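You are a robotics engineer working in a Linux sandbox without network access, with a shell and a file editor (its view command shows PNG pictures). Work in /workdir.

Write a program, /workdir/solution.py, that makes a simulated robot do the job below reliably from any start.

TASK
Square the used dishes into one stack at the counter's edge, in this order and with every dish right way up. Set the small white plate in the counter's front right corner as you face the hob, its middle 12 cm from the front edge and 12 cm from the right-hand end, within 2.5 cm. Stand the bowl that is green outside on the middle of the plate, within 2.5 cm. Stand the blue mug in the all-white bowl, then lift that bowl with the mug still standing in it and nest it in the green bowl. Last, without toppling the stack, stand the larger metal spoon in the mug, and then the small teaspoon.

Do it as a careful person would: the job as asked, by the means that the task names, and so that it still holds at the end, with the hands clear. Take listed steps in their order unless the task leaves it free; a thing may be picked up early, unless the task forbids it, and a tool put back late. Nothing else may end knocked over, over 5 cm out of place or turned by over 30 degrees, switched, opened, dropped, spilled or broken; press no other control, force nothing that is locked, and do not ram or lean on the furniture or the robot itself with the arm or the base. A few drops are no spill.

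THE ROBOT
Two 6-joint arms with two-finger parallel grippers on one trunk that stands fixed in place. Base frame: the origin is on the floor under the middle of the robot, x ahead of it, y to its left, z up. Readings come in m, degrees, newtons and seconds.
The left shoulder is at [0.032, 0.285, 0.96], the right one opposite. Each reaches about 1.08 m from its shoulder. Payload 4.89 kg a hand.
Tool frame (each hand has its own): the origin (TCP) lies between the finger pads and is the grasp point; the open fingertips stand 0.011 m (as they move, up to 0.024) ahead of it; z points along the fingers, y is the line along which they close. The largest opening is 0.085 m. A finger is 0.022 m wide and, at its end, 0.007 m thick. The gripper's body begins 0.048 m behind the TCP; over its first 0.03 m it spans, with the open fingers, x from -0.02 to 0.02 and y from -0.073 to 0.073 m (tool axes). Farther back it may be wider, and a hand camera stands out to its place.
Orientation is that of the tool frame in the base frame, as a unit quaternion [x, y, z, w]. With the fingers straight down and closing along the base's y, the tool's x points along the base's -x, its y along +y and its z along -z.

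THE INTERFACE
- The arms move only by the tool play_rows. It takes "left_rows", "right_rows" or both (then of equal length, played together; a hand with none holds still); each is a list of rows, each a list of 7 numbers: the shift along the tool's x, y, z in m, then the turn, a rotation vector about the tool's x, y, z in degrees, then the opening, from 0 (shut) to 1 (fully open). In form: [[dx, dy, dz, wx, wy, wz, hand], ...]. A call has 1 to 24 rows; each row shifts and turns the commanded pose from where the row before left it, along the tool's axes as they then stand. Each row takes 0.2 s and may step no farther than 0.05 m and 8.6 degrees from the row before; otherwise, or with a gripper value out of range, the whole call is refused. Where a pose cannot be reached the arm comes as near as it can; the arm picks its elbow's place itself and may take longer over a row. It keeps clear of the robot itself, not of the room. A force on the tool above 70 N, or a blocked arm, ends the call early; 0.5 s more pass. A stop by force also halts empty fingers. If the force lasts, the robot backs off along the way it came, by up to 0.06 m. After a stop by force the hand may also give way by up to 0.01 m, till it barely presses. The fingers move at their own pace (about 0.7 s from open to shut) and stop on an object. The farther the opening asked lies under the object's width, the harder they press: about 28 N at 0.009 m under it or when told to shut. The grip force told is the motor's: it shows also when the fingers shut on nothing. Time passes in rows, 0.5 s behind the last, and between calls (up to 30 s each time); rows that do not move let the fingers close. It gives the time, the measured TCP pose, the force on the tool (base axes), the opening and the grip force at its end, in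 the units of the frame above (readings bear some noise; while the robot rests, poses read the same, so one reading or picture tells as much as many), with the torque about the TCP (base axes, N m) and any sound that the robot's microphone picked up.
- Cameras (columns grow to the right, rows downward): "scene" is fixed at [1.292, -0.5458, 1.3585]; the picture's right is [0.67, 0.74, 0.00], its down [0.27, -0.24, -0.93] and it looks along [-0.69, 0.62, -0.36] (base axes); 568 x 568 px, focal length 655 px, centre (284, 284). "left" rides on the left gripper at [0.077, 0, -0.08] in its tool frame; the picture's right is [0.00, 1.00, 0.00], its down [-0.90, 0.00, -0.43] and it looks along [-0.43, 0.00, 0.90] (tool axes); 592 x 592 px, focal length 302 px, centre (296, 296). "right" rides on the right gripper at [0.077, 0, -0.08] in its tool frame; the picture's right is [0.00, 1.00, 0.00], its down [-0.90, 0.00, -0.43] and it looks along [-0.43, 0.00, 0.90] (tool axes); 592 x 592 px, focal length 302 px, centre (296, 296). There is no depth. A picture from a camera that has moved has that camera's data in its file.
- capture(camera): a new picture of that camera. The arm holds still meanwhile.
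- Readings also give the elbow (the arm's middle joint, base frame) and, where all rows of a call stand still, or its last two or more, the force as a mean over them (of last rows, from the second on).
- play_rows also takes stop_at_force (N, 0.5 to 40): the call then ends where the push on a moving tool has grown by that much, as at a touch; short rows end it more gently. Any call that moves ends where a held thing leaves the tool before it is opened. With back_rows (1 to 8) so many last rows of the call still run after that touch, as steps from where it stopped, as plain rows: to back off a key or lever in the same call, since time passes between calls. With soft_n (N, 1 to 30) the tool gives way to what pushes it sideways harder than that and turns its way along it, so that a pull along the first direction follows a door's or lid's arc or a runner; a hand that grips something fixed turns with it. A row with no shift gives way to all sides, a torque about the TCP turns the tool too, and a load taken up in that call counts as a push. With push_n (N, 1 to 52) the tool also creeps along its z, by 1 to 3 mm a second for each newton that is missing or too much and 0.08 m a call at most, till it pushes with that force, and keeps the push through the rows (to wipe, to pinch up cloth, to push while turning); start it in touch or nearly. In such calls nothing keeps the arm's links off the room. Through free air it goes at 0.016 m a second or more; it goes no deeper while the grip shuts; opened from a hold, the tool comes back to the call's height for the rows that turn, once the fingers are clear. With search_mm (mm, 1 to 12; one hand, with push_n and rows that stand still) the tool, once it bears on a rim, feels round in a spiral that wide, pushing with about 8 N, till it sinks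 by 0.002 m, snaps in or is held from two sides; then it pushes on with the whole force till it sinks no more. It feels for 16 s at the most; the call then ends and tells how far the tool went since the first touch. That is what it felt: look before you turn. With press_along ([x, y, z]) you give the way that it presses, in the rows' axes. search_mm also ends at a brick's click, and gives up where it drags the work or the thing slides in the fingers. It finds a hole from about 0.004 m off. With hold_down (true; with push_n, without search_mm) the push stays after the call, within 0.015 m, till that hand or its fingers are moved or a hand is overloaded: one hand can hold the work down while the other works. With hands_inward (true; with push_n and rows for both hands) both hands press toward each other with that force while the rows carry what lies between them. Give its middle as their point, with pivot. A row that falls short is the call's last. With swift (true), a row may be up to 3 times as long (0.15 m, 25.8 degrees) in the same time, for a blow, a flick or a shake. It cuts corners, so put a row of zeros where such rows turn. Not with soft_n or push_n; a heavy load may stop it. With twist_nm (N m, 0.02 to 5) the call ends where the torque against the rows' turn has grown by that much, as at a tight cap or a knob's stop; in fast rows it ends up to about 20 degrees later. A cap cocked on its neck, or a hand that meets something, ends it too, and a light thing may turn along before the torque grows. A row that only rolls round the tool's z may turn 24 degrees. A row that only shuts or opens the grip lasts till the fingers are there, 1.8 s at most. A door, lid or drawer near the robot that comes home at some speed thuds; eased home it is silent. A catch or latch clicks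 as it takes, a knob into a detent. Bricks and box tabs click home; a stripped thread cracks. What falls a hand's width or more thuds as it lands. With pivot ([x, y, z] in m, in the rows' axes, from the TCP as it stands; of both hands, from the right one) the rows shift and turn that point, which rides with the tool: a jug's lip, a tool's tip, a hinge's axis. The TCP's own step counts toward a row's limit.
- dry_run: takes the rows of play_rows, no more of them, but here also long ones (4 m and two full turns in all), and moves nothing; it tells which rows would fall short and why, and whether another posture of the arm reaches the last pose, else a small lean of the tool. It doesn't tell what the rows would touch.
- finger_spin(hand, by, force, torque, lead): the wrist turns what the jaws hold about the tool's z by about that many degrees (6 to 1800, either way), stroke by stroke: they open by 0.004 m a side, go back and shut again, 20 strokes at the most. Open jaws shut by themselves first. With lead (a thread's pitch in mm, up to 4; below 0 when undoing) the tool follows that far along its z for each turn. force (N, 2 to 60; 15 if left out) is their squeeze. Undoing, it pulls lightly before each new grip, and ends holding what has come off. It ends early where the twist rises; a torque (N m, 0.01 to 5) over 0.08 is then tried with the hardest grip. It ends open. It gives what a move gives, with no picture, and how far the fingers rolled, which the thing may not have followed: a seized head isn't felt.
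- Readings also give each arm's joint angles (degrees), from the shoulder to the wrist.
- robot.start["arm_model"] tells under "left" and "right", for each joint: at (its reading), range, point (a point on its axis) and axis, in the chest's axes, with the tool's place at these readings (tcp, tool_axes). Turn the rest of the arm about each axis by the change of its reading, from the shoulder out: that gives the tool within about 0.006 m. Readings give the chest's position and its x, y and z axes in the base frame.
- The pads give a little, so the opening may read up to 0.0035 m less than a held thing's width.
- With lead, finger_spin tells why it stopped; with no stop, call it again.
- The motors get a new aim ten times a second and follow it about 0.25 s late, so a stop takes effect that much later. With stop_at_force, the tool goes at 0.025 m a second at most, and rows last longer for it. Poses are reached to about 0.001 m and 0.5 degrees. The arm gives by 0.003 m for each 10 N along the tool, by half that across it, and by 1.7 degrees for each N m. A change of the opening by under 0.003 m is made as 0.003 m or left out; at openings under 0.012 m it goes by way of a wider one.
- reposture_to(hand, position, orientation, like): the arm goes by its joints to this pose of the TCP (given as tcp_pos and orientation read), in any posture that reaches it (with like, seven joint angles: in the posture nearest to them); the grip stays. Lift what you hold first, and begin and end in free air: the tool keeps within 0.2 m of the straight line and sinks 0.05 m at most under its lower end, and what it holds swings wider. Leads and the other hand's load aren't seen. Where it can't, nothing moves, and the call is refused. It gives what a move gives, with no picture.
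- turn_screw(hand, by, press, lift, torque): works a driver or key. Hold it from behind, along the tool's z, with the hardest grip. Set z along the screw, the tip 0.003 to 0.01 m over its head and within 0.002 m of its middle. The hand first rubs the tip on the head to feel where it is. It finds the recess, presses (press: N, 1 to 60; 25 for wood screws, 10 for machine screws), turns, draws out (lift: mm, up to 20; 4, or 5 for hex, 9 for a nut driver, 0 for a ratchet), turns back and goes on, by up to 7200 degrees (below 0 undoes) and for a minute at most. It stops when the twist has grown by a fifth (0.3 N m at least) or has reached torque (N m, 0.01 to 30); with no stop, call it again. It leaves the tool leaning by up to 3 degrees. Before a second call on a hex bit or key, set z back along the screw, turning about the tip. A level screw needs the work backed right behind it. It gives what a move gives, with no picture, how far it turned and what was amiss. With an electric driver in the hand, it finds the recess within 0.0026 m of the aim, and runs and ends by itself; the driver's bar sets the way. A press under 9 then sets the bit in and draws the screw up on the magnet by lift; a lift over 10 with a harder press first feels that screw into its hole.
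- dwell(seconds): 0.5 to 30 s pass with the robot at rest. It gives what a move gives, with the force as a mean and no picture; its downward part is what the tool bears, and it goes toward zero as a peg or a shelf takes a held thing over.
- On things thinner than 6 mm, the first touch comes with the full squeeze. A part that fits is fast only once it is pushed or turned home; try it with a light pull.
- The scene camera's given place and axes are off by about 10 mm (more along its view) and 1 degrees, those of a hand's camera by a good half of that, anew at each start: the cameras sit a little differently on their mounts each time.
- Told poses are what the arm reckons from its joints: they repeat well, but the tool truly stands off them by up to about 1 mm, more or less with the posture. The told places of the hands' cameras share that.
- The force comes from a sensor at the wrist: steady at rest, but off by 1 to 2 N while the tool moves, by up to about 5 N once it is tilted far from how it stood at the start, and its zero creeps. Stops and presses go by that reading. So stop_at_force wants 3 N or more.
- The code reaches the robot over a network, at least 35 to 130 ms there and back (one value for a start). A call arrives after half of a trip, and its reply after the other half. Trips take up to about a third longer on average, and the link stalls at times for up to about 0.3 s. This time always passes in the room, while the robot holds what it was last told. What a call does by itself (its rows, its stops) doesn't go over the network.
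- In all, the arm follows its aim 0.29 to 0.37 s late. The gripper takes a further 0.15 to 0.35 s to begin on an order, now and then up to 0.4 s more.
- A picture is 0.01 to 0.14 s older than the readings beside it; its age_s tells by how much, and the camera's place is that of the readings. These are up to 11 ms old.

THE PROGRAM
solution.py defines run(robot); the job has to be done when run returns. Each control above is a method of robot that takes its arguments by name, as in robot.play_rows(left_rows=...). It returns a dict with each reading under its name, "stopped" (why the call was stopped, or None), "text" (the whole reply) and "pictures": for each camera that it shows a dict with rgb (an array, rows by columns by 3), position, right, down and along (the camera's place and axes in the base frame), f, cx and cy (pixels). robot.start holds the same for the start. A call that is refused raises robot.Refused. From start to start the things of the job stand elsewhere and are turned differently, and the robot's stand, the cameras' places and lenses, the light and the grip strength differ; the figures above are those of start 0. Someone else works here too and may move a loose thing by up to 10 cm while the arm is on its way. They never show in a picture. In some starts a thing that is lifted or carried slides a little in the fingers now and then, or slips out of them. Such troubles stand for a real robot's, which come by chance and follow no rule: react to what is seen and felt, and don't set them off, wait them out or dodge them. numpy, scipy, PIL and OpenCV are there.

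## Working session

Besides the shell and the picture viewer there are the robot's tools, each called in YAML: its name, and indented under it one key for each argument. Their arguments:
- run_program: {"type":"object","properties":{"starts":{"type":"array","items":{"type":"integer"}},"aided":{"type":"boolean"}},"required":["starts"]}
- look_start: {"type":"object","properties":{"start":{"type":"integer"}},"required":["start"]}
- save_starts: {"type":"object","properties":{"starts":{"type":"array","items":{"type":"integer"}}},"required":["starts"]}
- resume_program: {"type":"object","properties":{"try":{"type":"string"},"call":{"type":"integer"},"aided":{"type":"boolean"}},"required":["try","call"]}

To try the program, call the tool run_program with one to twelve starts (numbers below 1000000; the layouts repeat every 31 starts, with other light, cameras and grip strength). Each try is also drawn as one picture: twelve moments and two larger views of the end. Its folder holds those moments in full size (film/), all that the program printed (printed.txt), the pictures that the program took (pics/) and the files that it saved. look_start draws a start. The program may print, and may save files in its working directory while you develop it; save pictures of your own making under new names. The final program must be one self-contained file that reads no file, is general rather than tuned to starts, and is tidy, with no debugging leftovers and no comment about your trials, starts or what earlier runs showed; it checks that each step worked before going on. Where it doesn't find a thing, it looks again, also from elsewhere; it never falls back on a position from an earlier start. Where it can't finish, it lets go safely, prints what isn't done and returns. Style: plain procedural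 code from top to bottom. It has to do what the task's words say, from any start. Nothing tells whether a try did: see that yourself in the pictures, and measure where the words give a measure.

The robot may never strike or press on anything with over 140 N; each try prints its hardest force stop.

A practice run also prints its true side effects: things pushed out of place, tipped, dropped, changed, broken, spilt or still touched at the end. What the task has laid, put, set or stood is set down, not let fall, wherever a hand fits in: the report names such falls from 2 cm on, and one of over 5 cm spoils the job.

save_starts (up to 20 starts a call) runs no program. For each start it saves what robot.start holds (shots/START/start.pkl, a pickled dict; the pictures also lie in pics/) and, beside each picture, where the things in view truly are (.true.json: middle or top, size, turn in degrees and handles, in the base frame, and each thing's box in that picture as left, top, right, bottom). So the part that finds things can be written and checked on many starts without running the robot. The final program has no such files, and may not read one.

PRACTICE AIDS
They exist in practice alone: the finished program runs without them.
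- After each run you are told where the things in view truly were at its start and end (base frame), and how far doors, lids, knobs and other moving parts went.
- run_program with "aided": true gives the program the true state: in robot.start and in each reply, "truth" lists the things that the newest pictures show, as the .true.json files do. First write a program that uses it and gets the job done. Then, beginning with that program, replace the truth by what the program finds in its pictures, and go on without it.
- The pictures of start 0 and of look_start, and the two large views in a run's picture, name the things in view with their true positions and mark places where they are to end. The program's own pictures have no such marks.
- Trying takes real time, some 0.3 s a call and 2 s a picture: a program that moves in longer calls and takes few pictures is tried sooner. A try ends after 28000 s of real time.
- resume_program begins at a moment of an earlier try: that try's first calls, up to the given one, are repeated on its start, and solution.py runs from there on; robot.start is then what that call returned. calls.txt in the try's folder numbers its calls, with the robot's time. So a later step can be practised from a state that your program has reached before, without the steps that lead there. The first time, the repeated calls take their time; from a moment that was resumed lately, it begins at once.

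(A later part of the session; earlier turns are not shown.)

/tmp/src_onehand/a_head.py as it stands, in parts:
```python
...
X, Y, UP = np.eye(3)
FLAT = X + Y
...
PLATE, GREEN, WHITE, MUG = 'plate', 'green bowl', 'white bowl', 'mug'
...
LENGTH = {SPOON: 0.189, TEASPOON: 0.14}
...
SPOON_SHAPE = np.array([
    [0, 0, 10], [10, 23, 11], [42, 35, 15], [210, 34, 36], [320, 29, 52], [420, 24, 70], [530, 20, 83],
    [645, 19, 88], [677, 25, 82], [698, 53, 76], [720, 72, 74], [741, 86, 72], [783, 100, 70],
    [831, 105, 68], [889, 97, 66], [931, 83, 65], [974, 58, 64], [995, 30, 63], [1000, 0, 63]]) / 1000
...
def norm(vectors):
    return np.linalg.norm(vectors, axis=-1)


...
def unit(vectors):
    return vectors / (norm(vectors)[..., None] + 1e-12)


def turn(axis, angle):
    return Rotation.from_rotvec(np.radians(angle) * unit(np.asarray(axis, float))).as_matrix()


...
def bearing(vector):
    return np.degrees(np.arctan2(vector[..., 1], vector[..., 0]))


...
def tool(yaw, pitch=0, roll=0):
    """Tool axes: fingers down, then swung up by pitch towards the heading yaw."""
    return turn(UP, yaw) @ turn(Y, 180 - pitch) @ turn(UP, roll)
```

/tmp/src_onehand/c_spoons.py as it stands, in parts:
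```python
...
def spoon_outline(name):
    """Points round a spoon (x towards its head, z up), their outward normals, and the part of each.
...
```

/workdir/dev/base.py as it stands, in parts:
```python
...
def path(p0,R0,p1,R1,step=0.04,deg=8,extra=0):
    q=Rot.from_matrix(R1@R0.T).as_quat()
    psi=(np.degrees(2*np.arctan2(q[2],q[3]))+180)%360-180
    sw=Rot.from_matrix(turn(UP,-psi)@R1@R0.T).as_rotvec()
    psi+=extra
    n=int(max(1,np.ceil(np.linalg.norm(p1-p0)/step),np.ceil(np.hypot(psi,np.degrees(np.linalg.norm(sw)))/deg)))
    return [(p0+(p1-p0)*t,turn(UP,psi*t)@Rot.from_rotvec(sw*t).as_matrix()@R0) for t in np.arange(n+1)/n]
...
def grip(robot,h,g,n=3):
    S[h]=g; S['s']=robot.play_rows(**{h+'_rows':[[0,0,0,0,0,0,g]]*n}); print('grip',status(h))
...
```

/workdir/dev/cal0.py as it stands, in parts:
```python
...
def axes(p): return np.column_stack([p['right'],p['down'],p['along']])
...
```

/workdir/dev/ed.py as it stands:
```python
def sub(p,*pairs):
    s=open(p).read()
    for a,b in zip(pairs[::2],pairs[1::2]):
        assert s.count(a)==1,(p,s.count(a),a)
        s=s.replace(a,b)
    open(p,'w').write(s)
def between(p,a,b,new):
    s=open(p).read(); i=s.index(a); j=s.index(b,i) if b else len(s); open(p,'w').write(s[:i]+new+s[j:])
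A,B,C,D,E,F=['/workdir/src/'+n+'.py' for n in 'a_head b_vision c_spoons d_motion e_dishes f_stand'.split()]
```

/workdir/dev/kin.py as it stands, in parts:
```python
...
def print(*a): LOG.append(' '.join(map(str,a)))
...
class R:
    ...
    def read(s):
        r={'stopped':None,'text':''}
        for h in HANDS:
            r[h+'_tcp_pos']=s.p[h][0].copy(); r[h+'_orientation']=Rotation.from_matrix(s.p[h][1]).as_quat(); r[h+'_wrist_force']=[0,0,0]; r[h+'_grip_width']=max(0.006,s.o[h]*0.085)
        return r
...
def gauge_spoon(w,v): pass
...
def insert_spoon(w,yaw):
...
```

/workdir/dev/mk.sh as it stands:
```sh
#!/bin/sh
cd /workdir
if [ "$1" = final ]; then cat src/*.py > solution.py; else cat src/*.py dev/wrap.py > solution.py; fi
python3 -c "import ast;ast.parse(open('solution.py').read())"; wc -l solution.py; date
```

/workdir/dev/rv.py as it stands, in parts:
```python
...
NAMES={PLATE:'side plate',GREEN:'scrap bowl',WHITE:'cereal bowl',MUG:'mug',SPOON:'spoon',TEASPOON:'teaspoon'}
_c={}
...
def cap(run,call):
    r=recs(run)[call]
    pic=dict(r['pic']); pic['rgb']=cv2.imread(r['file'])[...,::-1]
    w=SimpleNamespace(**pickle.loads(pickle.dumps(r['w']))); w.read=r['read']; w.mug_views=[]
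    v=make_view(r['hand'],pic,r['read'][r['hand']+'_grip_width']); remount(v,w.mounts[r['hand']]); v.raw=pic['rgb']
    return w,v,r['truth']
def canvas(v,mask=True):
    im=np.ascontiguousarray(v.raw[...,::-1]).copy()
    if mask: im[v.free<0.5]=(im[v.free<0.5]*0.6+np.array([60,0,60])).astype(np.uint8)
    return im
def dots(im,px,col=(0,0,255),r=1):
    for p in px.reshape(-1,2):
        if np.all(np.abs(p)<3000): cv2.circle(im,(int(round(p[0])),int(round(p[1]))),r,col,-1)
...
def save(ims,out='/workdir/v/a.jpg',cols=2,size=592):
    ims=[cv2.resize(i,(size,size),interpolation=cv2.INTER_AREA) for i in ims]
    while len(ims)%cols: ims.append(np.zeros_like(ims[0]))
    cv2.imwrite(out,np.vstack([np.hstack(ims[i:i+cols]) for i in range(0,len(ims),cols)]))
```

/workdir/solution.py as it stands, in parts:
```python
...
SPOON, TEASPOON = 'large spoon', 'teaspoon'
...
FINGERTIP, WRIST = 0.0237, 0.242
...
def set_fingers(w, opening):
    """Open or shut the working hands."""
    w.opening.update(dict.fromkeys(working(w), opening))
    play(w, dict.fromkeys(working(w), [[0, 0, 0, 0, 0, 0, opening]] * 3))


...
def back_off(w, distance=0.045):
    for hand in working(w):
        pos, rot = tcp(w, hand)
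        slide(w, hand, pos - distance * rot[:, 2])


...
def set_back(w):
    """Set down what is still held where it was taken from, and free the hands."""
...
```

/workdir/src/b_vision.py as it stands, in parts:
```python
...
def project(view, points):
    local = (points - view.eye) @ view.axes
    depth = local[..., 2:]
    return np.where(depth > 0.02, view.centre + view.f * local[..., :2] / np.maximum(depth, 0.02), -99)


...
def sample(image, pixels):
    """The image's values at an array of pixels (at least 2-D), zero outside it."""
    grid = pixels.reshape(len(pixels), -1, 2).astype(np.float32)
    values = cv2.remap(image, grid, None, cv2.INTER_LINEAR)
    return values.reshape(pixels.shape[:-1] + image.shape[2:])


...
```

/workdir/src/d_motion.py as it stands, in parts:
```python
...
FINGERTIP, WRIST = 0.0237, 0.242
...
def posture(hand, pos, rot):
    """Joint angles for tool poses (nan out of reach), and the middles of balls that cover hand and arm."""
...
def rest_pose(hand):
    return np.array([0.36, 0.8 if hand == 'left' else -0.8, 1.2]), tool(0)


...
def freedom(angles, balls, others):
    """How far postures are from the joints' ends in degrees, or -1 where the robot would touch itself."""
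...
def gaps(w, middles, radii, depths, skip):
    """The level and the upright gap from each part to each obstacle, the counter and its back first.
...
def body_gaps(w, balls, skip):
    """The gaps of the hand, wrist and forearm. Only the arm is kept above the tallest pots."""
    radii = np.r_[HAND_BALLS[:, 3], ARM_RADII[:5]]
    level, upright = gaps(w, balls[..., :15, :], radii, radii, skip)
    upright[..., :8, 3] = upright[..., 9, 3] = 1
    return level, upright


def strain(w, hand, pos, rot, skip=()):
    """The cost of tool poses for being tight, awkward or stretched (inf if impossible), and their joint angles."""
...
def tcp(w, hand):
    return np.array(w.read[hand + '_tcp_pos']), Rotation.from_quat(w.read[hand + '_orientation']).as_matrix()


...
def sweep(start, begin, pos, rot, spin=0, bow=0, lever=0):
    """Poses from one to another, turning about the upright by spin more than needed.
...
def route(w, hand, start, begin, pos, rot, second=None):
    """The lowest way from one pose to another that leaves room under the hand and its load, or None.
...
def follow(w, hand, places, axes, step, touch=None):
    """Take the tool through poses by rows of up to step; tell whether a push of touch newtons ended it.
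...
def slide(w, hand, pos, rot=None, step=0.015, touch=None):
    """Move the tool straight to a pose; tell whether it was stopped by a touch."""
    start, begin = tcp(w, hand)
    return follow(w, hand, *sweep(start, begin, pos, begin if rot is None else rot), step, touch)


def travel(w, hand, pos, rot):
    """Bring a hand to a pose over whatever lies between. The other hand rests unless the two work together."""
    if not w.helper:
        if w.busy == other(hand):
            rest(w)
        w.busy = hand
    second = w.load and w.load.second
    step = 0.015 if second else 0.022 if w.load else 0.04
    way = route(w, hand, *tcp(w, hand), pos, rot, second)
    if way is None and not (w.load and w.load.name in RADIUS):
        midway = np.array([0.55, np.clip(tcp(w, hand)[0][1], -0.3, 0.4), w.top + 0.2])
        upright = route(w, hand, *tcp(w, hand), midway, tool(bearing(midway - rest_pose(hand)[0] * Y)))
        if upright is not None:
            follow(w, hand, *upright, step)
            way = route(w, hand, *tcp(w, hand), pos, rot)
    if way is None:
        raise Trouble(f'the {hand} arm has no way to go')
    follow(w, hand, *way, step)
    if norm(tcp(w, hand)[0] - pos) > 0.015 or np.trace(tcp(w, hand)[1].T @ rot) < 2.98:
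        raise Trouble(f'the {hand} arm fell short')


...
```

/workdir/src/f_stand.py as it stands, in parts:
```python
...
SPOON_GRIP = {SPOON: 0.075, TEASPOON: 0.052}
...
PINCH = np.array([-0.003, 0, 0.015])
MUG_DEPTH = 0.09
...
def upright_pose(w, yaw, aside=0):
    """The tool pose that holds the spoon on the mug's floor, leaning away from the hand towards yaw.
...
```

```bash
cd /workdir; awk '/PLAN large/{f=1} f{print}' runs/030_start39/log.txt | cut -c1-170 | head -90
```

```text
[118] PLAN large spoon ('left', (35, 0))
[120] spoon large spoon True score 0.59 [419.9 538.1 910.8] yaw 12 [ 0.4 -0.6] T(yaw 12 tilt 0)
[122] spoon large spoon True score 0.62 [420.2 538.  910.8] yaw 12 [ 0.7 -0.6] T(yaw 12 tilt 0)
[123]    . left n4 [0.4862, 0.5519, 0.9436] F [0.2, 0.8, 1.0] w 0.0256 gf 0.1 
[124]    . left n7 [0.4864, 0.5518, 0.9356] F [0.1, 0.4, 1.7] w 0.0256 gf 0.0 in row 7 (left hand): TOUCH; the c
[125]    . left n3 [0.4863, 0.5518, 0.9359] F [0.5, 1.2, 2.5] w 0.0093 gf 40.8 
[126]    . left n7 [0.486, 0.5516, 0.9607] F [0.5, 1.0, 0.1] w 0.0093 gf 40.8 
[126] route left zmax 1.198 zmed 1.079 n 79
[126] PLAN upright -110
[126] route left zmax 1.198 zmed 1.079 n 79
[127]    . left n24 [0.596, 0.2399, 1.0515] F [-1.3, 0.4, 0.1] w 0.0093 gf 40.4 
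[128]    . left n24 [0.6071, 0.1514, 1.0764] F [-0.5, 1.0, 1.0] w 0.0 gf 33.2 in row 7 (left hand): the held thing left the tool; the commanded pose is now the 
[128] PRINT Trouble: the large spoon slipped out of the fingers.
[129]    . left n3 [0.6071, 0.1514, 1.0763] F [-0.6, 1.0, 1.1] w 0.0189 gf 0.0 
[132] MOVED spoon [512. 558. 919.] -> [642. 221. 919.] tilt 14
[132] spoon large spoon True score 0.64 [697.5 298.3 910.8] yaw -125 [0.6 0.4] T(yaw -126 tilt 14)
[134] spoon large spoon True score 0.54 [698.6 299.8 910.8] yaw -125 [2.4 1.4] T(yaw -126 tilt 14)
[136] spoon large spoon True score 0.55 [699.5 296.5 910.8] yaw -127 [ 1.3 -0.4] T(yaw -126 tilt 14)
[138] spoon large spoon True score 0.67 [696.4 298.4 910.8] yaw -125 [0.1 0.1] T(yaw -126 tilt 14)
[138] PLAN large spoon ('left', (35, 0))
[140] spoon large spoon True score 0.57 [697.4 298.7 910.8] yaw -125 [0.9 0.5] T(yaw -126 tilt 14)
[142] spoon large spoon True score 0.51 [697.1 298.4 910.8] yaw -125 [0.7 0.2] T(yaw -126 tilt 14)
[143]    . left n4 [0.6582, 0.2432, 0.9441] F [-2.2, -1.4, -0.3] w 0.0256 gf 0.2 
[144]    . left n7 [0.6585, 0.2433, 0.9352] F [-2.8, -0.7, 0.5] w 0.0256 gf 0.0 in row 7 (left hand): TOUCH; the c
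[145]    . left n3 [0.6584, 0.2434, 0.9354] F [-3.2, -0.4, 0.9] w 0.0093 gf 40.5 
[146]    . left n7 [0.6584, 0.2436, 0.9598] F [-2.6, -1.3, -1.1] w 0.0093 gf 40.5 
[146] route left zmax 1.198 zmed 1.079 n 44
[146] PLAN upright -110
[146] route left zmax 1.198 zmed 1.079 n 44
[147]    . left n24 [0.5782, -0.0815, 1.1079] F [-1.5, 0.4, 0.2] w 0.0093 gf 41.3 
[148]    . left n14 [0.5305, -0.2737, 1.1947] F [-2.7, -1.6, -1.5] w 0.0093 gf 40.5 
[149] gauge large spoon tip [ 78.4  -0.  105.1] mid [13.1 -0.  36.8] true [12.1  0.7 29.1] T(yaw 62 tilt 83)
[149] spot mug True sup [0.83] [ 530.1 -272.4 1050.3] tilt 3.8 err[2.4 1.4 2.8] T(yaw -136 tilt 4) handle 220
[150]    . left n11 [0.5375, -0.272, 1.2015] F [-2.5, -0.8, -1.0] w 0.0093 gf 40.8 
[151]    . left n13 [0.5356, -0.2737, 1.1598] F [-2.9, -0.6, -0.8] w 0.0029 gf 35.4 in row 11 (left hand): TOUCH; the 
[152]    . left n9 [0.5369, -0.2722, 1.2003] F [-2.9, -0.6, -0.7] w 0.0026 gf 35.4 
[153] gauge large spoon tip [ 74.8  -0.  104.3] mid [10.7 -0.  34.8] true [14.6  3.9 24.1] T(yaw 55 tilt 95)
[153] spot mug True sup [0.87] [ 530.2 -272.4 1050.3] tilt 3.5 err[2.6 1.4 2.8] T(yaw -136 tilt 4) handle 224
[154]    . left n4 [0.5319, -0.2718, 1.1982] F [-2.3, -1.0, -1.2] w 0.0026 gf 35.2 
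[155]    . left n13 [0.5301, -0.2741, 1.1538] F [-2.7, -1.3, -1.0] w 0.0026 gf 35.2 in row 12 (left hand): TOUCH; the 
[156]    . left n9 [0.5325, -0.2714, 1.1986] F [-2.5, -1.3, -0.7] w 0.0026 gf 35.0 
[157] gauge large spoon tip [ 69.5  -0.  107.4] mid [ 9.  -0.  34.7] true [13.7  3.1 23.8] T(yaw 55 tilt 95)
[157] spot mug True sup [0.85] [ 529.9 -272.1 1050.3] tilt 3.3 err[2.3 1.7 2.8] T(yaw -136 tilt 4) handle 224
[158]    . left n5 [0.5384, -0.2738, 1.1977] F [-2.6, -0.9, -1.1] w 0.0026 gf 35.1 
[159]    . left n12 [0.5361, -0.2755, 1.1491] F [-2.7, -0.5, -0.5] w 0.0026 gf 35.5 in row 12 (left hand): TOUCH; the 
[160]    . left n10 [0.5385, -0.2742, 1.1979] F [-2.9, -0.3, -0.6] w 0.0026 gf 34.8 
[161] gauge large spoon tip [ 63.3  -0.  116.7] mid [ 9.5 -0.  39. ] true [16.1  3.  20.6] T(yaw 54 tilt 96)
[161] spot mug True sup [0.8] [ 530.4 -272.  1050.3] tilt 3.2 err[2.8 1.8 2.8] T(yaw -136 tilt 4) handle 224
[162]    . left n6 [0.5352, -0.2741, 1.2003] F [-2.5, 0.4, 0.0] w 0.0026 gf 34.6 
[163]    . left n12 [0.5329, -0.2767, 1.1432] F [-2.0, -0.6, -0.3] w 0.0026 gf 35.5 
[164]    . left n22 [0.533, -0.2766, 1.1404] F [-1.9, -0.2, 0.6] w 0.0026 gf 35.0 in row 3 (left hand): TOUCH; the c
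[165]    . left n11 [0.5349, -0.2753, 1.1914] F [-2.0, -0.7, -0.7] w 0.0026 gf 34.9 
[165] PRINT Trouble: the large spoon does not go into the mug.
[165] route none left [658.5 243.3 965.2]
[165] route none left [ 550.  -275.3 1110.8]
[165] PRINT Trouble: the left arm has no way to go.
[165] route none left [658.5 243.3 965.2]
[165] route none left [ 550.  -275.3 1110.8]
[165] PRINT Trouble: the left arm has no way to go.
[165] route none left [658.5 243.3 965.2]
[165] route none left [ 550.  -275.3 1110.8]
[165] PRINT Trouble: the left arm has no way to go.
[165] route none left [658.5 243.3 965.2]
[165] route none left [ 550.  -275.3 1110.8]
[165] PRINT Trouble: the left arm has no way to go.
[165] route none left [658.5 243.3 965.2]
[165] route none left [ 550.  -275.3 1110.8]
[165] PRINT Trouble: the left arm has no way to go.
[166]    . left n24 [0.5353, -0.2749, 1.1388] F [-1.6, -0.6, -0.5] w 0.0026 gf 35.0 in row 13 (left hand): TOUCH; the 
[167]    . left n3 [0.5353, -0.2749, 1.1388] F [-2.1, -0.4, -0.2] w 0.0208 gf 0.0 
[170] PRINT Not done: the large spoon in the mug; the teaspoon in the mug.
[170] real time 823
```

```bash
cd /workdir; cat > /tmp/t.py <<'E'
exec(open('/workdir/dev/rv.py').read())
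ims=[]
for c in (132,142,149,153,157,161):
    w,v,T=cap('030_start39',c)
    ims.append(canvas(v,False)[60:500,76:516])
    print(c,T.get('spoon'))
save(ims,cols=3,size=440)
E
python3 /tmp/t.py; awk '/PLAN green/{f=1} f{print} /PLAN mug/{if(f) exit}' runs/030_start39/log.txt | cut -c1-165 | sed -n '6,22p'
```

```text
132 {'name': 'spoon', 'centre': [0.642, 0.221, 0.919], 'size': [0.189, 0.039, 0.018], 'yaw': -126.0, 'tilt': 14, 'foot_top_z': [0.905, 0.933], 'handles': [[0.658, 0.242, 0.919]]}
142 {'name': 'spoon', 'centre': [0.642, 0.221, 0.919], 'size': [0.189, 0.039, 0.018], 'yaw': -126.0, 'tilt': 14, 'foot_top_z': [0.905, 0.933], 'handles': [[0.658, 0.242, 0.919]]}
149 {'name': 'spoon', 'centre': [0.526, -0.286, 1.166], 'size': [0.189, 0.039, 0.018], 'yaw': 62.0, 'tilt': 83, 'foot_top_z': [1.07, 1.262], 'handles': [[0.524, -0.289, 1.192]]}
153 {'name': 'spoon', 'centre': [0.539, -0.274, 1.172], 'size': [0.189, 0.039, 0.018], 'yaw': 55.0, 'tilt': 95, 'foot_top_z': [1.079, 1.265], 'handles': [[0.531, -0.285, 1.195]]}
157 {'name': 'spoon', 'centre': [0.534, -0.273, 1.171], 'size': [0.189, 0.039, 0.018], 'yaw': 55.0, 'tilt': 95, 'foot_top_z': [1.079, 1.262], 'handles': [[0.527, -0.285, 1.193]]}
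161 {'name': 'spoon', 'centre': [0.542, -0.271, 1.172], 'size': [0.189, 0.039, 0.018], 'yaw': 54.0, 'tilt': 96, 'foot_top_z': [1.08, 1.263], 'handles': [[0.535, -0.283, 1.194]]}
[51]    . right n3 [0.676, 0.0714, 0.9814] F [0.0, 0.6, 0.2] w 0.0051 gf 39.0 
[52]    . right n7 [0.6761, 0.0713, 1.0069] F [0.1, 0.4, -3.1] w 0.0051 gf 39.0 
[52] route right zmax 1.038 zmed 1.032 n 34
[53]    . right n24 [0.5514, -0.215, 1.0258] F [-0.6, 0.7, 1.1] w 0.0 gf 32.4 in row 19 (right hand): the held thing left the tool; the commanded pose is now th
[53] PRINT Trouble: the green bowl slipped out of the fingers.
[54]    . right n3 [0.5514, -0.2151, 1.0258] F [-0.1, 0.9, 1.0] w 0.0189 gf 0.2 
[57] MOVED scrap bowl [700. 140. 944.] -> [ 596. -105.  944.] tilt 0
[57] spot green bowl False sup [0.16] [ 576.5 -145.8  978.8] tilt 0.0 err[-19.5 -40.8   0.8] T(yaw -92 tilt 0) 
[57] spot green bowl False sup [] [ 576.5 -145.8  978.8] tilt 0.0 err[-19.5 -40.8   0.8] T(yaw -92 tilt 0) 
[57] spot green bowl True sup [1.0] [ 596.7 -104.1  978.8] tilt 0.5 err[0.7 0.9 0.8] T(yaw -92 tilt 0) 
[57] PLAN green bowl [('right', 130, -140)] spin 0 handle 212
[59] spot green bowl True sup [0.99] [ 596.4 -105.2  978.8] tilt 0.7 err[ 0.4 -0.2  0.8] T(yaw -92 tilt 0) 
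[60]    . right n14 [0.539, -0.0364, 1.0247] F [-0.8, 0.9, 0.1] w 0.0269 gf 0.2 
[61] spot green bowl True sup [0.94] [ 596.5 -105.7  978.8] tilt 0.7 err[ 0.5 -0.7  0.8] T(yaw -92 tilt 0) 
[62]    . right n10 [0.5489, -0.0482, 0.9828] F [-0.5, 0.1, 0.7] w 0.0269 gf 0.2 
[63]    . right n3 [0.549, -0.0482, 0.9829] F [-0.3, 0.5, -0.5] w 0.0051 gf 39.0 
[64]    . right n7 [0.5494, -0.0486, 1.0073] F [-0.2, -0.3, -3.1] w 0.0051 gf 39.8 
```

View /workdir/v/a.jpg

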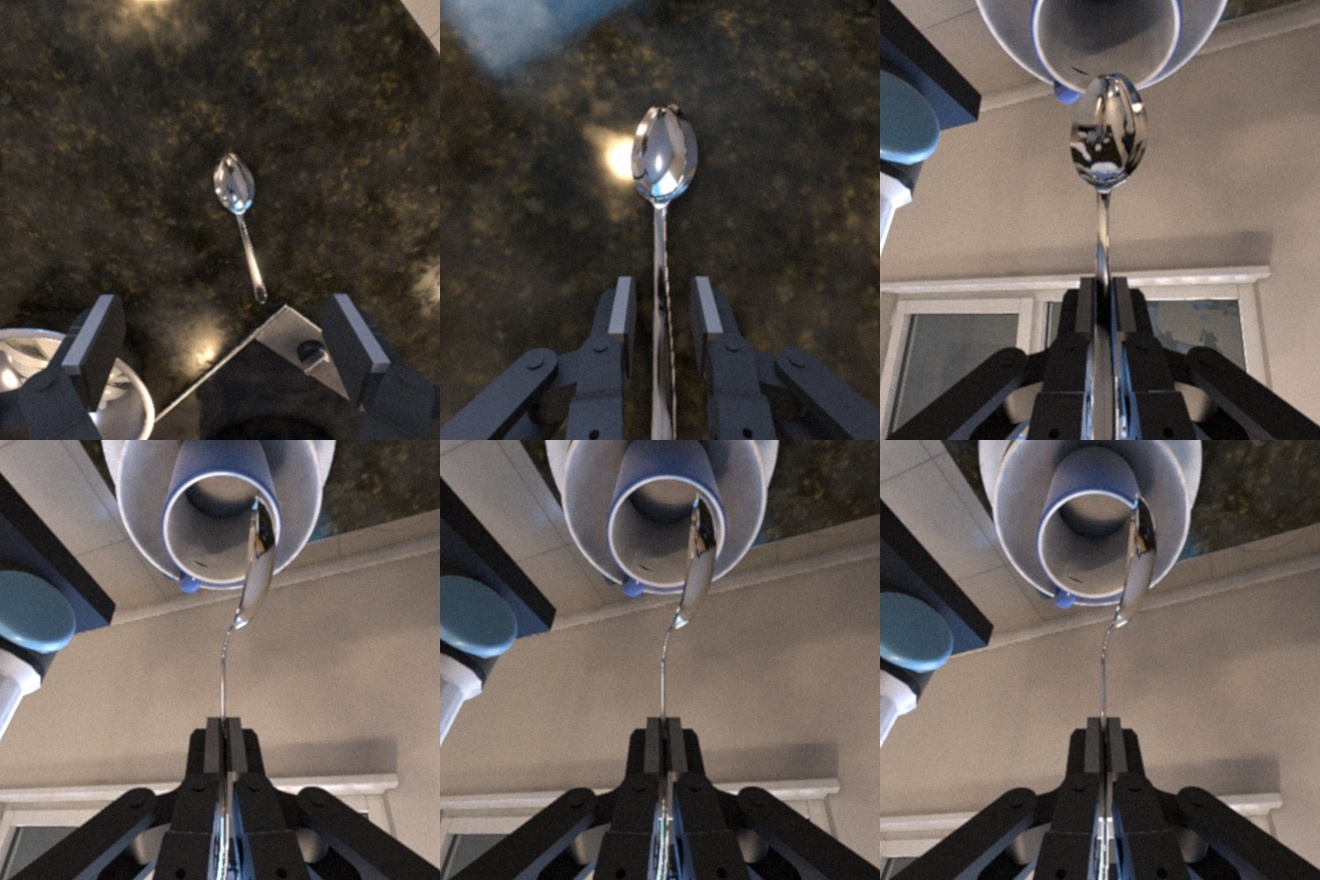

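```bash
cd /workdir; cat > /tmp/t.py <<'E'
exec(open('/workdir/dev/rv.py').read())
ims=[]
def dr(im,v,w,col):
    pos,rot=tcp(w,w.busy); pts,_,_=spoon_outline(w.load.name)
    dots(im,project(v,pos+(w.load.end+pts@w.load.axes.T)@rot.T),col,1)
for run,c in (('030_start39',149),('030_start39',153)):
    w,v,T=cap(run,c); im=canvas(v,False)
    dr(im,v,w,(0,255,0)); gauge_spoon(w,v); dr(im,v,w,(0,0,255))
    ims.append(im[60:400,126:466])
save(ims,cols=2,size=600)
w,v,T=cap('030_start39',161)
w.read={**w.read}
p,R=tcp(w,'left'); print(posture('left',p,R)[0], strain(w,'left',p,R))
a,b=posture('left',p,R); print(freedom(a,b,posture('right',*rest_pose('right'))[1]))
pos,rot=w.home
for spin in (0,360,-360):
  for lever in (0,WRIST):
    P,A=sweep(p,R,pos+0.03*UP,rot,spin,0,lever); a,b=posture('left',P,A); print(spin,lever,freedom(a,b,posture('right',*rest_pose('right'))[1]).round(0)[::2])
E
python3 /tmp/t.py
```

```text
[ 38.4  47.8  19.6  75.5  62.2 -69.4] (array(2.1), array([ 38.4,  47.8,  19.6,  75.5,  62.2, -69.4]))
11.575393798905889
0 0 [12. 26. 34. 40. 45. 48. 50. 52. 53. 54. 55. 55. 56. 57. 58. 59. 61. 63. 61. 58. 54.]
0 0.242 [12. 24. 32. 39. 44. 49. 53. 56. 59. 57. 57. 56. 57. 58. 60. 62. 64. 66. 63. 59. 55.]
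360 0 [12. 23. 30. 35. 39. 42. 44. 45. 46. 47. 46. 46. 45. 44. 43. 42. 41. 40. 40. 39. 39. 40. 40. 41. 43. 44. 43. 36. 29. 22. 15.  7. -0. -2.  5. 13. 20. 28. 36. 44. 47. 46. 44. 43. 42. 41. 41. 40. 40.
 41. 42. 43. 44. 46. 48. 50. 53. 53. 54. 55. 56. 58. 60. 60. 57. 54.]
360 0.242 [12. 17. 22. 25. 28. 31. 33. 35. 37. 39. 41. 42. 44. 45. 47. 48. 47. 47. 47. 47. 47. 48. 49. 49. 50. 51. 52. 47. 40. 33. 25. 18. 11.  4. -4.  1.  8. 15. 23. 30. 37. 44. 45. 44. 42. 41. 40. 39. 38.
 38. 38. 39. 40. 41. 43. 45. 48. 50. 53. 57. 60. 64. 66. 62. 58. 54.]
-360 0 [12.  5. -1. -1. -1.  3. 12. 21. 29. 28. 19. 10.  1. -1.  9. 20. 30. 41. 52. 60. 56. 53. 51. 50. 51. 52.]
-360 0.242 [12. 19. 25. 30. 34. 39. 43. 37. 28. 18.  9. -1.  1. 10. 20. 29. 39. 48. 58. 59. 56. 53. 51. 50. 51. 52.]
```

View /workdir/v/a.jpg

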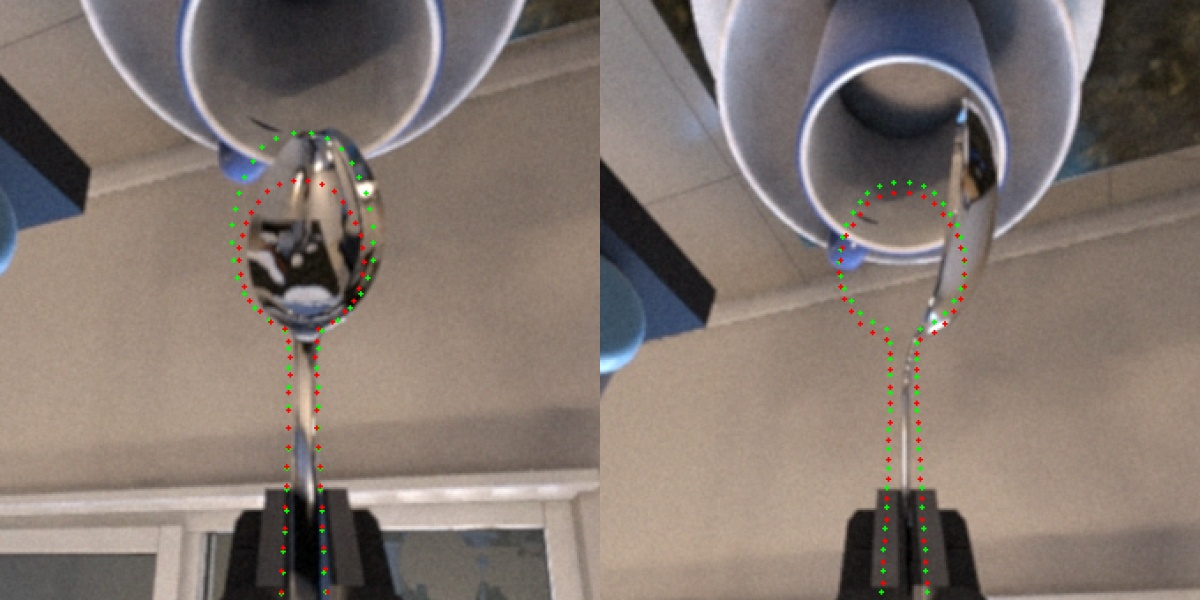

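```bash
cd /workdir; cat runs/0[12]*/log.txt runs/03*/log.txt | grep -i "left the tool" | grep -o " w [0-9.-]*" | sort | uniq -c; for r in runs/01[5-9]* runs/02* runs/03*; do awk '/PLAN large/{s="L"} /PLAN teas/{s="T"} s&&/n7 .* gf [1-4][0-9]\./{for(i=1;i<=NF;i++) if($i=="w") print s,$(i+1)}' $r/log.txt 2>/dev/null; done | sort | uniq -c | awk '{printf "%s:%s(%s) ",$2,$3,$1}'; echo
cat > /tmp/t.py <<'E'
exec(open('/workdir/dev/rv.py').read())
w,v,T=cap('030_start39',161); gauge_spoon(w,v)
p,R=upright_pose(w,-110,0); p=p+(MUG_DEPTH+0.02)*w.rim[MUG].axis; print(p*1000, posture('left',p,R)[0])
pos,rot=w.home
P,A=sweep(p,R,pos+0.03*UP,rot,0,0,0)
level, upright = body_gaps(w, posture('left', P, A)[1], w.load.skip)
print((np.where(level < 0.015, 0.015 - upright, 0).max((1, 2)).clip(0)*1000)[:12])
middles = P[:, None] + np.einsum('nij,kj->nki', A, w.load.parts[:, :3])
level, upright = gaps(w, middles, w.load.parts[:, 3], w.load.parts[:, 4], w.load.skip); upright[..., 3] = 1
print((np.where(level < 0.012, 0.015 - upright, 0).max((1, 2))*1000)[:12])
for dz in (0,0.01,0.02,0.03): print(dz,posture('left',p+dz*UP,R)[0])
print(route(w,'left',p,R,pos+0.03*UP,rot) is None)
E
python3 /tmp/t.py; ls runs | tr '\n' ' ' | cut -c1-1500
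```

```text
     20  w 0.0
      1  w 0.0025
L:0.0(1) L:0.0088(3) L:0.0091(2) L:0.0092(51) L:0.0093(2) L:0.0094(5) T:0.0(2) T:0.007(5) T:0.0071(7) T:0.0072(22) T:0.0073(14) T:0.0075(1) T:0.0076(3) 
[ 534.6 -273.4 1202.6] [ 39.8   nan   nan   nan  67.  -68.4]
[0. 0. 0. 0. 0. 0. 0. 0. 0. 0. 0. 0.]
[ 0.   4.5  9.9 15.2  1.4  0.   0.   0.   0.   0.   0.   0. ]
0 [ 39.8   nan   nan   nan  67.  -68.4]
0.01 [ 39.8   nan   nan   nan  67.  -68.4]
0.02 [ 39.8   nan   nan   nan  67.  -68.4]
0.03 [ 39.8   nan   nan   nan  67.  -68.4]
True
002_start0 003_start4 004_start4 005_start4 006_start4 007_start4 008_start4 009_start0 009_start1 009_start2 009_start4 010_start1 010_start2 010_start3 011_start2 012_start4 013_start11 013_start14 013_start15 013_start17 013_start18 013_start5 013_start6 013_start7 013_start8 013_start9 014_start0 015_start0 016_start0 016_start3 017_start0 018_start1 018_start2 018_start4 018_start5 018_start6 018_start7 019_start2 020_start11 020_start2 020_start5 020_start6 020_start8 020_start9 021_start9 022_start9 023_start10 023_start12 023_start13 023_start14 023_start3 023_start8 024_start13 025_start13 026_start13 026_start15 026_start16 026_start17 026_start18 026_start19 027_start14 027_start15 027_start18 028_start11 028_start13 028_start15 028_start18 029_start13 029_start31 029_start32 029_start33 029_start34 029_start35 030_start36 030_start37 030_start38 030_start39 030_start40 030_start41 030_start43 030_start44 
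```

```bash
cd /workdir; grep -B3 -A3 "w 0.0025.*left the tool" runs/0*/log.txt | cut -c1-190 | head -12
cat > dev/gs.py <<'E'
"""regression of gauge_spoon on all recorded captures"""
exec(open('/workdir/dev/rv.py').read())
import re,time
cases=[]
for d in sorted(glob.glob('/workdir/runs/0*')):
    if not os.path.exists(d+'/rec.pkl') or int(os.path.basename(d)[:3])<18: continue
    for m in re.finditer(r'\[(\d+)\] gauge (large spoon|teaspoon) tip',open(d+'/log.txt').read()): cases.append((os.path.basename(d),int(m[1])))
E=[]; t0=time.time(); ims=[]
for run,c in cases:
    try:
        _c.clear(); d=run
        R=pickle.load(open(f'/workdir/runs/{run}/rec.pkl','rb'))
        fs=sorted(f for f in glob.glob(f'/workdir/runs/{run}/pics/*.png') if not os.path.basename(f).startswith('000_'))
        for r,f in zip(R[::-1],fs[::-1]): r['file']=f
        _c[run]={r['call']:r for r in R}
        w,v,T=cap(run,c); n=w.load.name; t=T[NAMES[n]]
    except Exception as e: continue
    if run.endswith('39') and c>149: w.load=cap(run,149)[0].load
    p,R=tcp(w,w.busy); true=R.T@(np.array(t['centre'])-p)
    def mid(): return w.load.end+w.load.axes@np.array([0.5,0,0.048])*LENGTH[n]
    m0=mid(); tip0=w.load.tip.copy(); gauge_spoon(w,v); e=(mid()-true)*1000
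    E.append(norm(e[[0,2]])); 
    if E[-1]>3 or norm(w.load.tip-tip0)>0.006: print(run,c,n,'before',(m0-true)*1000,'after',e,'dtip',(w.load.tip-tip0)*1000)
    if 'draw' in sys.argv and (E[-1]>3 or norm(w.load.tip-tip0)>0.006):
        im=canvas(v,False); dots(im,project(v,p+w.load.parts[:,:3]@R.T),(0,0,255),3); ims.append(im[60:400,126:466])
print(len(E),'median',np.median(E),'max',max(E),'n>3',sum(np.array(E)>3),'%.1f s each'%((time.time()-t0)/len(E)))
if ims: save(ims[:18],cols=6,size=230)
E
python3 dev/gs.py
```

```text
runs/009_start2/log.txt-grip t=105.9 p=[0.6079, 0.4034, 0.9339] F=[0.1, -0.5, -0.2] T=[0.07, 0.07, 0.01] w=0.0088 gf=27.3 
runs/009_start2/log.txt-   REL grip 0.04 teaspoon [-35.  -0.  17.] tilt 0 w 0.0088 gf 27.3 
runs/009_start2/log.txt-lift left err [  0.8  -0.6 -43.9] 0.3 t=108.2 p=[0.6083, 0.4027, 1.0898] F=[-0.2, -0.3, 0.0] T=[0.03, 0.0, -0.01] w=0.0025 gf=0.1 stopped in row 8 (left hand): the he
runs/009_start2/log.txt:   REL lift teaspoon [-27.  -3. 173.] tilt 6 w 0.0025 gf 0.1 stopped in row 8 (left hand): the held thing left the tool; 
runs/009_start2/log.txt-turn left err [-0.3  0.1  0.1] 0.1 t=111.2 p=[0.608, 0.4028, 1.0899] F=[2.5, -1.5, -4.5] T=[-0.61, -0.06, -0.25] w=0.0025 gf=0.0 
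runs/009_start2/log.txt-   REL turned teaspoon [-175.   -4.    4.] tilt 0 w 0.0025 gf 0.2 
runs/009_start2/log.txt-back left err [ 0.8 -0.2  0.1] 0.1 t=124.8 p=[0.6083, 0.4031, 1.1338] F=[-0.2, -0.2, -0.5] T=[0.04, 0.0, 0.0] w=0.0025 gf=0.2 
--
runs/019_start2/log.txt-[269]    X grip 0.045 [10.   0.7 29.9] [-5.9  0.4 18.8] yaw 110.0 tilt 13 w 0.0073 gf 33.5
runs/019_start2/log.txt-[271] MOVED teaspoon [528. 317. 917.] -> [528. 317. 943.] tilt 13
runs/019_start2/log.txt-[271]    X lift [ 9.9  0.5 29.7] [-5.9  0.3 18.6] yaw 110.0 tilt 13 w 0.0073 gf 34.0
runs/019_start2/log.txt:[272]    . left n6 [0.5357, 0.2329, 0.9707] F [-0.3, 1.0, 2.2] w 0.0025 gf 0.1 in row 6 (left hand): the held thing left the tool; the commanded pose is now the 
020_start9 120 large spoon before [ 4.2  0.5 -1.5] after [ 0.   0.5 -2.9] dtip [-7.9  0.   3.9]
026_start13 157 large spoon before [ 1.8 -0.7 -1. ] after [ 0.8 -0.7  0.1] dtip [-4.8 -0.   6.4]
028_start13 123 large spoon before [ 0.8  0.  -1.2] after [0.8 0.  0.2] dtip [-2.8 -0.   5.5]
030_start39 149 large spoon before [ 0.6 -0.7  0. ] after [ 1.  -0.7  7.6] dtip [-13.3  -0.   24.1]
030_start39 153 large spoon before [-1.9 -3.9  5.1] after [ 7.1 -3.9 -4.3] dtip [ 24.3  -0.  -55.8]
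030_start39 157 large spoon before [-1.1 -3.1  5.3] after [-0.3 -3.1 -1.1] dtip [ 12.9   0.  -33.4]
030_start39 161 large spoon before [-3.5 -3.   8.6] after [-5.5 -3.   6.4] dtip [-0.3  0.  -5. ]
89 median 1.2184307721953505 max 8.471877107492123 n>3 3 0.3 s each
```

```bash
cd /workdir; python3 - <<'E'
exec(open('/workdir/dev/ed.py').read())
between(F,"def note_spoon(","    sizes = np.array(",'''def rolled(name, points, roll):
    """Points of a spoon that has rolled about its handle at the place of the grip."""
    pivot = np.array([SPOON_GRIP[name], 0, 0.064 * LENGTH[name]])
    return pivot + (points - pivot) @ turn(X + 0.15 * UP, roll).T


def note_spoon(w, name, end, axes, roll=0):
    """Record how a spoon sits in the hand: the end of its handle and its axes before any roll, in tool axes."""
    spine = end + rolled(name, SPOON_SHAPE[[0, 6, 13, -1]] * [1, 0, 1] * LENGTH[name], roll) @ axes.T
''')
between(F,"def gauge_spoon(","def upright_pose(",'''def gauge_spoon(w, view):
    """See how far the held spoon has slid along, swung about the pinch and rolled.

    Its head mirrors the room, so its outline is told by an edge with nothing but calm outside it.
    If the fingers have closed further, it has rolled right over and shows its side.
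    """
    load = w.load
    pos, rot = tcp(w, w.busy)
    points = spoon_outline(load.name)[0]
    head, rolls = points[points[:, 0] > 0.6 * LENGTH[load.name]], range(-24, 25, 6)
    if w.read[w.busy + '_grip_width'] < 0.005:
        head, rolls = head * (X + UP) + 0.65 * np.minimum(head[:, 1:2], 0) * UP, (-90, 90)
    slid, swung = np.array(list(itertools.product(np.arange(-0.024, 0.0241, 0.001), range(-30, 31)))).T
    swings = Rotation.from_rotvec(np.radians(swung)[:, None] * Y).as_matrix()
    ends = PINCH + np.einsum('nij,nj->ni', swings, load.end - PINCH + slid[:, None] * load.axes[:, 0])
    axes = (rot @ swings @ load.axes).transpose(0, 2, 1)
    image, fits = np.log(view.rgb + 12), []
    for roll in rolls:
        pixels = project(view, (pos + ends @ rot.T)[:, None] + rolled(load.name, head, roll) @ axes)
        outward = unit(np.gradient(pixels, axis=1))[..., ::-1] * [1, -1]
        outward *= np.sign(np.sum(outward * (pixels - pixels.mean(1, keepdims=True))))
        for aside in np.arange(-3, 3.1, 1.5):
            across = [sample(image, pixels + [aside, 0] + out * outward) for out in (-1.3, 1.3, 3.5, 6, 9)]
            changes = np.abs(np.diff(across, axis=0)).mean(-1)
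            score = (changes[0] / (changes.sum(0) + 0.03)).mean(1) - np.abs(swung) / 300 - np.abs(slid) * 4
            fits.append((score.max() - abs(roll) / 1000, score.argmax(), roll))
    _, best, roll = max(fits)
    note_spoon(w, load.name, ends[best], swings[best] @ load.axes, roll)


''')
E
python3 dev/gs.py draw
```

```text
020_start9 120 large spoon before [ 4.2  0.5 -1.5] after [ 0.   0.5 -2.9] dtip [-7.9  0.   3.9]
026_start13 157 large spoon before [ 1.8 -0.7 -1. ] after [ 0.8 -0.7  0.1] dtip [-4.8 -0.   6.4]
026_start17 185 teaspoon before [-1.3 -1.3 -0.3] after [-0.9 -1.3  1. ] dtip [-0.9  2.7  5.7]
028_start13 123 large spoon before [ 0.8  0.  -1.2] after [0.8 0.  0.2] dtip [-2.8 -0.   5.5]
030_start39 153 large spoon before [-1.9 -3.9  5.1] after [-2.7 -3.9  5.9] dtip [  4.8  17.1 -10. ]
030_start39 157 large spoon before [-1.1 -3.1  5.3] after [-2.4 -3.1  5.3] dtip [  5.   17.1 -12.4]
030_start39 161 large spoon before [-3.5 -3.   8.6] after [-4.  -3.   9.1] dtip [  5.8  17.1 -11.8]
030_start40 115 large spoon before [ 0.9  2.6 -0.1] after [-0.4  2.6 -0.1] dtip [-2.5 -7.   1.4]
89 median 1.2615664998650984 max 9.975335537432196 n>3 3 1.2 s each
```

View /workdir/v/a.jpg

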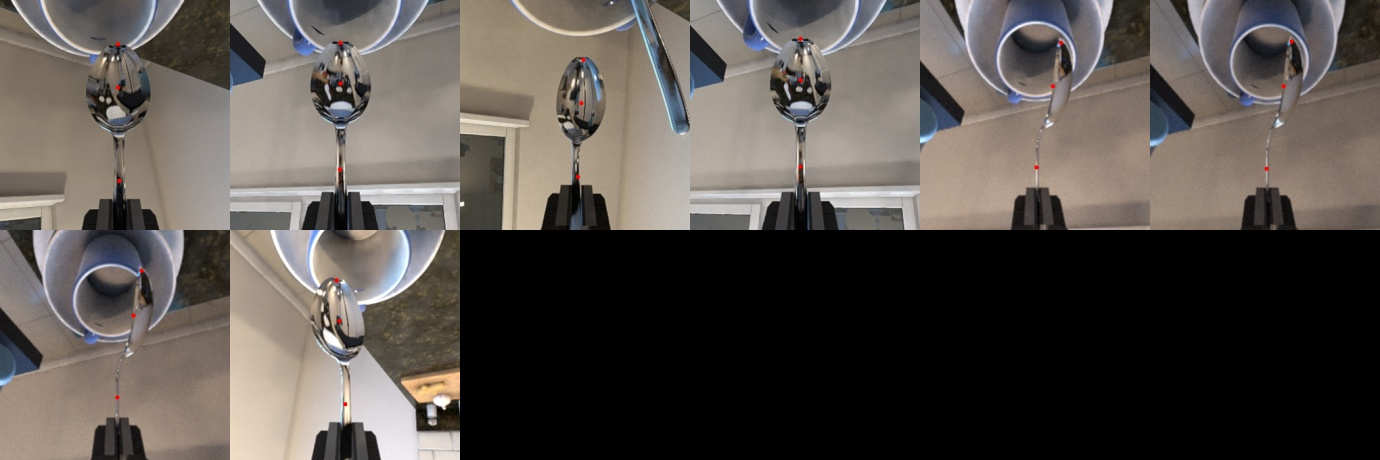

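```bash
cd /workdir; python3 - <<'E'
exec(open('/workdir/dev/ed.py').read())
sub(F,"range(-24, 25, 6)","range(-35, 36, 7)")
between(D,"        midway = np.array([0.55,","    if way is None:\n        raise",'''        untangle(w, hand, step)
        way = route(w, hand, *tcp(w, hand), pos, rot)
''')
sub(D,"def travel(w, hand, pos, rot):",'''def untangle(w, hand, step):
    """Draw in a hand that is stretched out high up, and turn its fingers down over the middle of the counter."""
    start, side = tcp(w, hand)[0], rest_pose(hand)[0] * Y
    if start[2] > w.top + 0.2:
        slide(w, hand, start + 0.06 * unit((side / 2 - start) * FLAT), touch=5)
    midway = np.array([0.55, 0.3 if hand == 'left' else 0, w.top + 0.25])
    way = route(w, hand, *tcp(w, hand), midway, tool(bearing(midway - side)))
    if way is not None:
        follow(w, hand, *way, step)


def travel(w, hand, pos, rot):''')
E
sed -n '/^def travel/,/^def rest_helper/p' src/d_motion.py; sh dev/mk.sh; python3 dev/gs.py | tail -7; (python3 dev/kin.py 0 40 > /tmp/k1 2>&1 &  HARD=1 python3 dev/kin.py 100 140 > /tmp/k2 2>&1; wait); cut -c1-220 /tmp/k1 /tmp/k2 | tail -30; cat dev/res.py
```

```text
def travel(w, hand, pos, rot):
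    """Bring a hand to a pose over whatever lies between. The other hand rests unless the two work together."""
    if not w.helper:
        if w.busy == other(hand):
            rest(w)
        w.busy = hand
    second = w.load and w.load.second
    step = 0.015 if second else 0.022 if w.load else 0.04
    way = route(w, hand, *tcp(w, hand), pos, rot, second)
    if way is None and not (w.load and w.load.name in RADIUS):
        untangle(w, hand, step)
        way = route(w, hand, *tcp(w, hand), pos, rot)
    if way is None:
        raise Trouble(f'the {hand} arm has no way to go')
    follow(w, hand, *way, step)
    if norm(tcp(w, hand)[0] - pos) > 0.015 or np.trace(tcp(w, hand)[1].T @ rot) < 2.98:
        raise Trouble(f'the {hand} arm fell short')


def rest_helper(w):
1586 solution.py
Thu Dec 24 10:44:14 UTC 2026
026_start13 157 large spoon before [ 1.8 -0.7 -1. ] after [ 0.8 -0.7  0.1] dtip [-4.8 -0.   6.4]
028_start13 123 large spoon before [ 0.8  0.  -1.2] after [0.8 0.  0.2] dtip [-2.8 -0.   5.5]
030_start39 153 large spoon before [-1.9 -3.9  5.1] after [-2.7 -3.9  5.9] dtip [  4.8  17.1 -10. ]
030_start39 157 large spoon before [-1.1 -3.1  5.3] after [-2.4 -3.1  5.3] dtip [  5.   17.1 -12.4]
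030_start39 161 large spoon before [-3.5 -3.   8.6] after [-4.  -3.   9.1] dtip [  5.8  17.1 -11.8]
030_start40 115 large spoon before [ 0.9  2.6 -0.1] after [-0.2  2.6 -0.4] dtip [-1.1 -8.  -0.7]
89 median 1.2184307721953505 max 9.975335537432196 n>3 3 1.3 s each
5 rows 1160 bad 1 5s ['p:l170/-15', 'g:l150/0', 'm:r-140/15', 'w:r-100l90/0'] [('left', 173, -30), ('left', 113, -90)] [] 0 
"""append the state at a capture of a run to solution.py"""
import sys,base64
exec(open('/workdir/dev/rv.py').read())
r=recs(sys.argv[1])[int(sys.argv[2])]
w=dict(r['w']); w['mug_lookout']=None
open('/workdir/solution.py','a').write(f"\n_RESUME={base64.b64encode(pickle.dumps(w))!r}\n_RCALL={sys.argv[2]}\n")
print({k:v for k,v in w.items() if k in('busy','load','opening','unsure','standing')})
```

```bash
cd /workdir; grep -n "bad" dev/kin.py | cut -c1-220; sh dev/mk.sh; python3 dev/res.py 030_start39 153 | cut -c1-100; cat >> solution.py <<'E'
_work=work
def work(w):
    axes = tool(180, -35).T; name=SPOON
    note_spoon(w, name, np.array([-0.011, 0, FINGERTIP]) - (SPOON_GRIP[name] - 0.003) * axes[:, 0], axes)
    yaw=-110
    insert_spoon(w, yaw)
    w.load, w.maybe_hidden = None, False
    w.standing[name], w.spoon_place[name] = yaw, w.rim[MUG].middle * FLAT + w.top * UP
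    w.unsure.add(name)
    set_fingers(w, 0.22)
    back_off(w, 0.09)
    _work(w)
E
sed -n '150,156p' runs/030_start39/calls.txt | cut -c1-120
```

```text
12:        s.p={'left':rest_pose('left'),'right':rest_pose('right')}; s.o={'left':1.0,'right':1.0}; s.rows=0; s.bad=0
27:                if not freedom(*posture(h,*s.p[h]),posture(other(h),*s.p[other(h)])[1])>0: s.bad+=1
84:    if msg or r.bad or G.single or len(sys.argv)>3: builtins.print(seed,'rows',r.rows,'bad',r.bad,'%.0fs'%(time.time()-t0),G.plans[:7],G.yaws,sorted(set(msg)),len(msg),(L,G.corner[:2],G.sp) if msg else '',flush=True)
1586 solution.py
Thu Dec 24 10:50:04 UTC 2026
{'opening': {'left': 0, 'right': 1.0}, 'busy': 'left', 'load': namespace(name='large spoon', skip=('
       [-0. , -1. ,  0. ],
       [ 0.7, -0. , -0.7]]), tip=array([ 0.1, -0. ,  0.1]), parts=array([[-0.1,  0. , -0. ,  0. ,  0
       [ 0. , -0. ,  0. ,  0. ,  0. ],
       [ 0.1, -0. ,  0.1,  0. ,  0. ],
       [ 0.1, -0. ,  0.1,  0. ,  0. ]]), second=None), 'unsure': set(), 'standing': {}}
150 340.6 s play_rows
151 343.4 s play_rows
152 345.9 s play_rows
153 345.9 s capture
154 347.7 s play_rows
155 350.6 s play_rows
156 353.1 s play_rows
```

resume_program:
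  try: "030_start39"
  call: 153
  aided: true

```text
start 39: the program ran to its end; ended at 444 s after 38 calls; force stops 0; side effects: none; picture: runs/031_start39/film.png
truly, at the start (base frame, m): side plate middle [0.551, -0.148, 0.92], turned 173.0 degrees; counter front strip top [0.535, 0.7, 0.91], turned -90.0 degrees; scrap bowl middle [0.7, 0.14, 0.944], turned -90.0 degrees; mug middle [0.818, -0.279, 0.957], turned -149.0 degrees; cereal bowl middle [0.578, 0.332, 0.944], turned 84.0 degrees; spoon middle [0.512, 0.558, 0.919], turned 12.0 degrees; teaspoon middle [0.471, 0.45, 0.917], turned 178.0 degrees
truly, at the end (base frame, m): side plate middle [0.52, -0.277, 0.92], turned 167.0 degrees; counter front strip top [0.535, 0.7, 0.91], turned -90.0 degrees; scrap bowl middle [0.52, -0.278, 0.95], turned -92.0 degrees; mug middle [0.514, -0.288, 1.0], turned -138.0 degrees; cereal bowl middle [0.523, -0.278, 0.975], turned 84.0 degrees; spoon middle [0.51, -0.294, 1.036], turned 57.0 degrees; teaspoon middle [0.548, -0.3, 1.026], turned 165.0 degrees
truly, parts that move: front right knob turns from 0 (shut) to 240 (open) degrees: 0 at the start, 0 to 0 on the way, 0 at the end; top utensil unit drawer slides from 0 (shut) to 475 (open) mm: 0 at the start, 0 to 0 on the way, 0 at the end; back right knob turns from 0 (shut) to 240 (open) degrees: 0 at the start, 0 to 0 on the way, 0 at the end; oven temperature dial turns from 0 (shut) to 260 (open) degrees: 0 at the start, 0 to 0 on the way, 0 at the end; warming knob turns from 0 (shut) to 240 (open) degrees: 0 at the start, 0 to 0 on the way, 0 at the end; back left knob turns from 0 (shut) to 240 (open) degrees: 0 at the start, 0 to 0 on the way, 0 at the end; store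 cupboard door turns from 0 (shut) to 108 (open) degrees: 0 at the start, 0 to 0 on the way, 0 at the end; oven door turns from 0 (shut) to 88 (open) degrees: -0 at the start, -0 to -0 on the way, -0 at the end
The stack stands in the corner with both spoons in the mug.
```

```bash
cd /workdir; sh dev/mk.sh; python3 dev/res.py 030_start39 161 >/dev/null; cat >> solution.py <<'E'
_work=work
def work(w):
    set_back(w)
    _work(w)
E
```

```text
1586 solution.py
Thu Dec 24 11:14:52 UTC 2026
```

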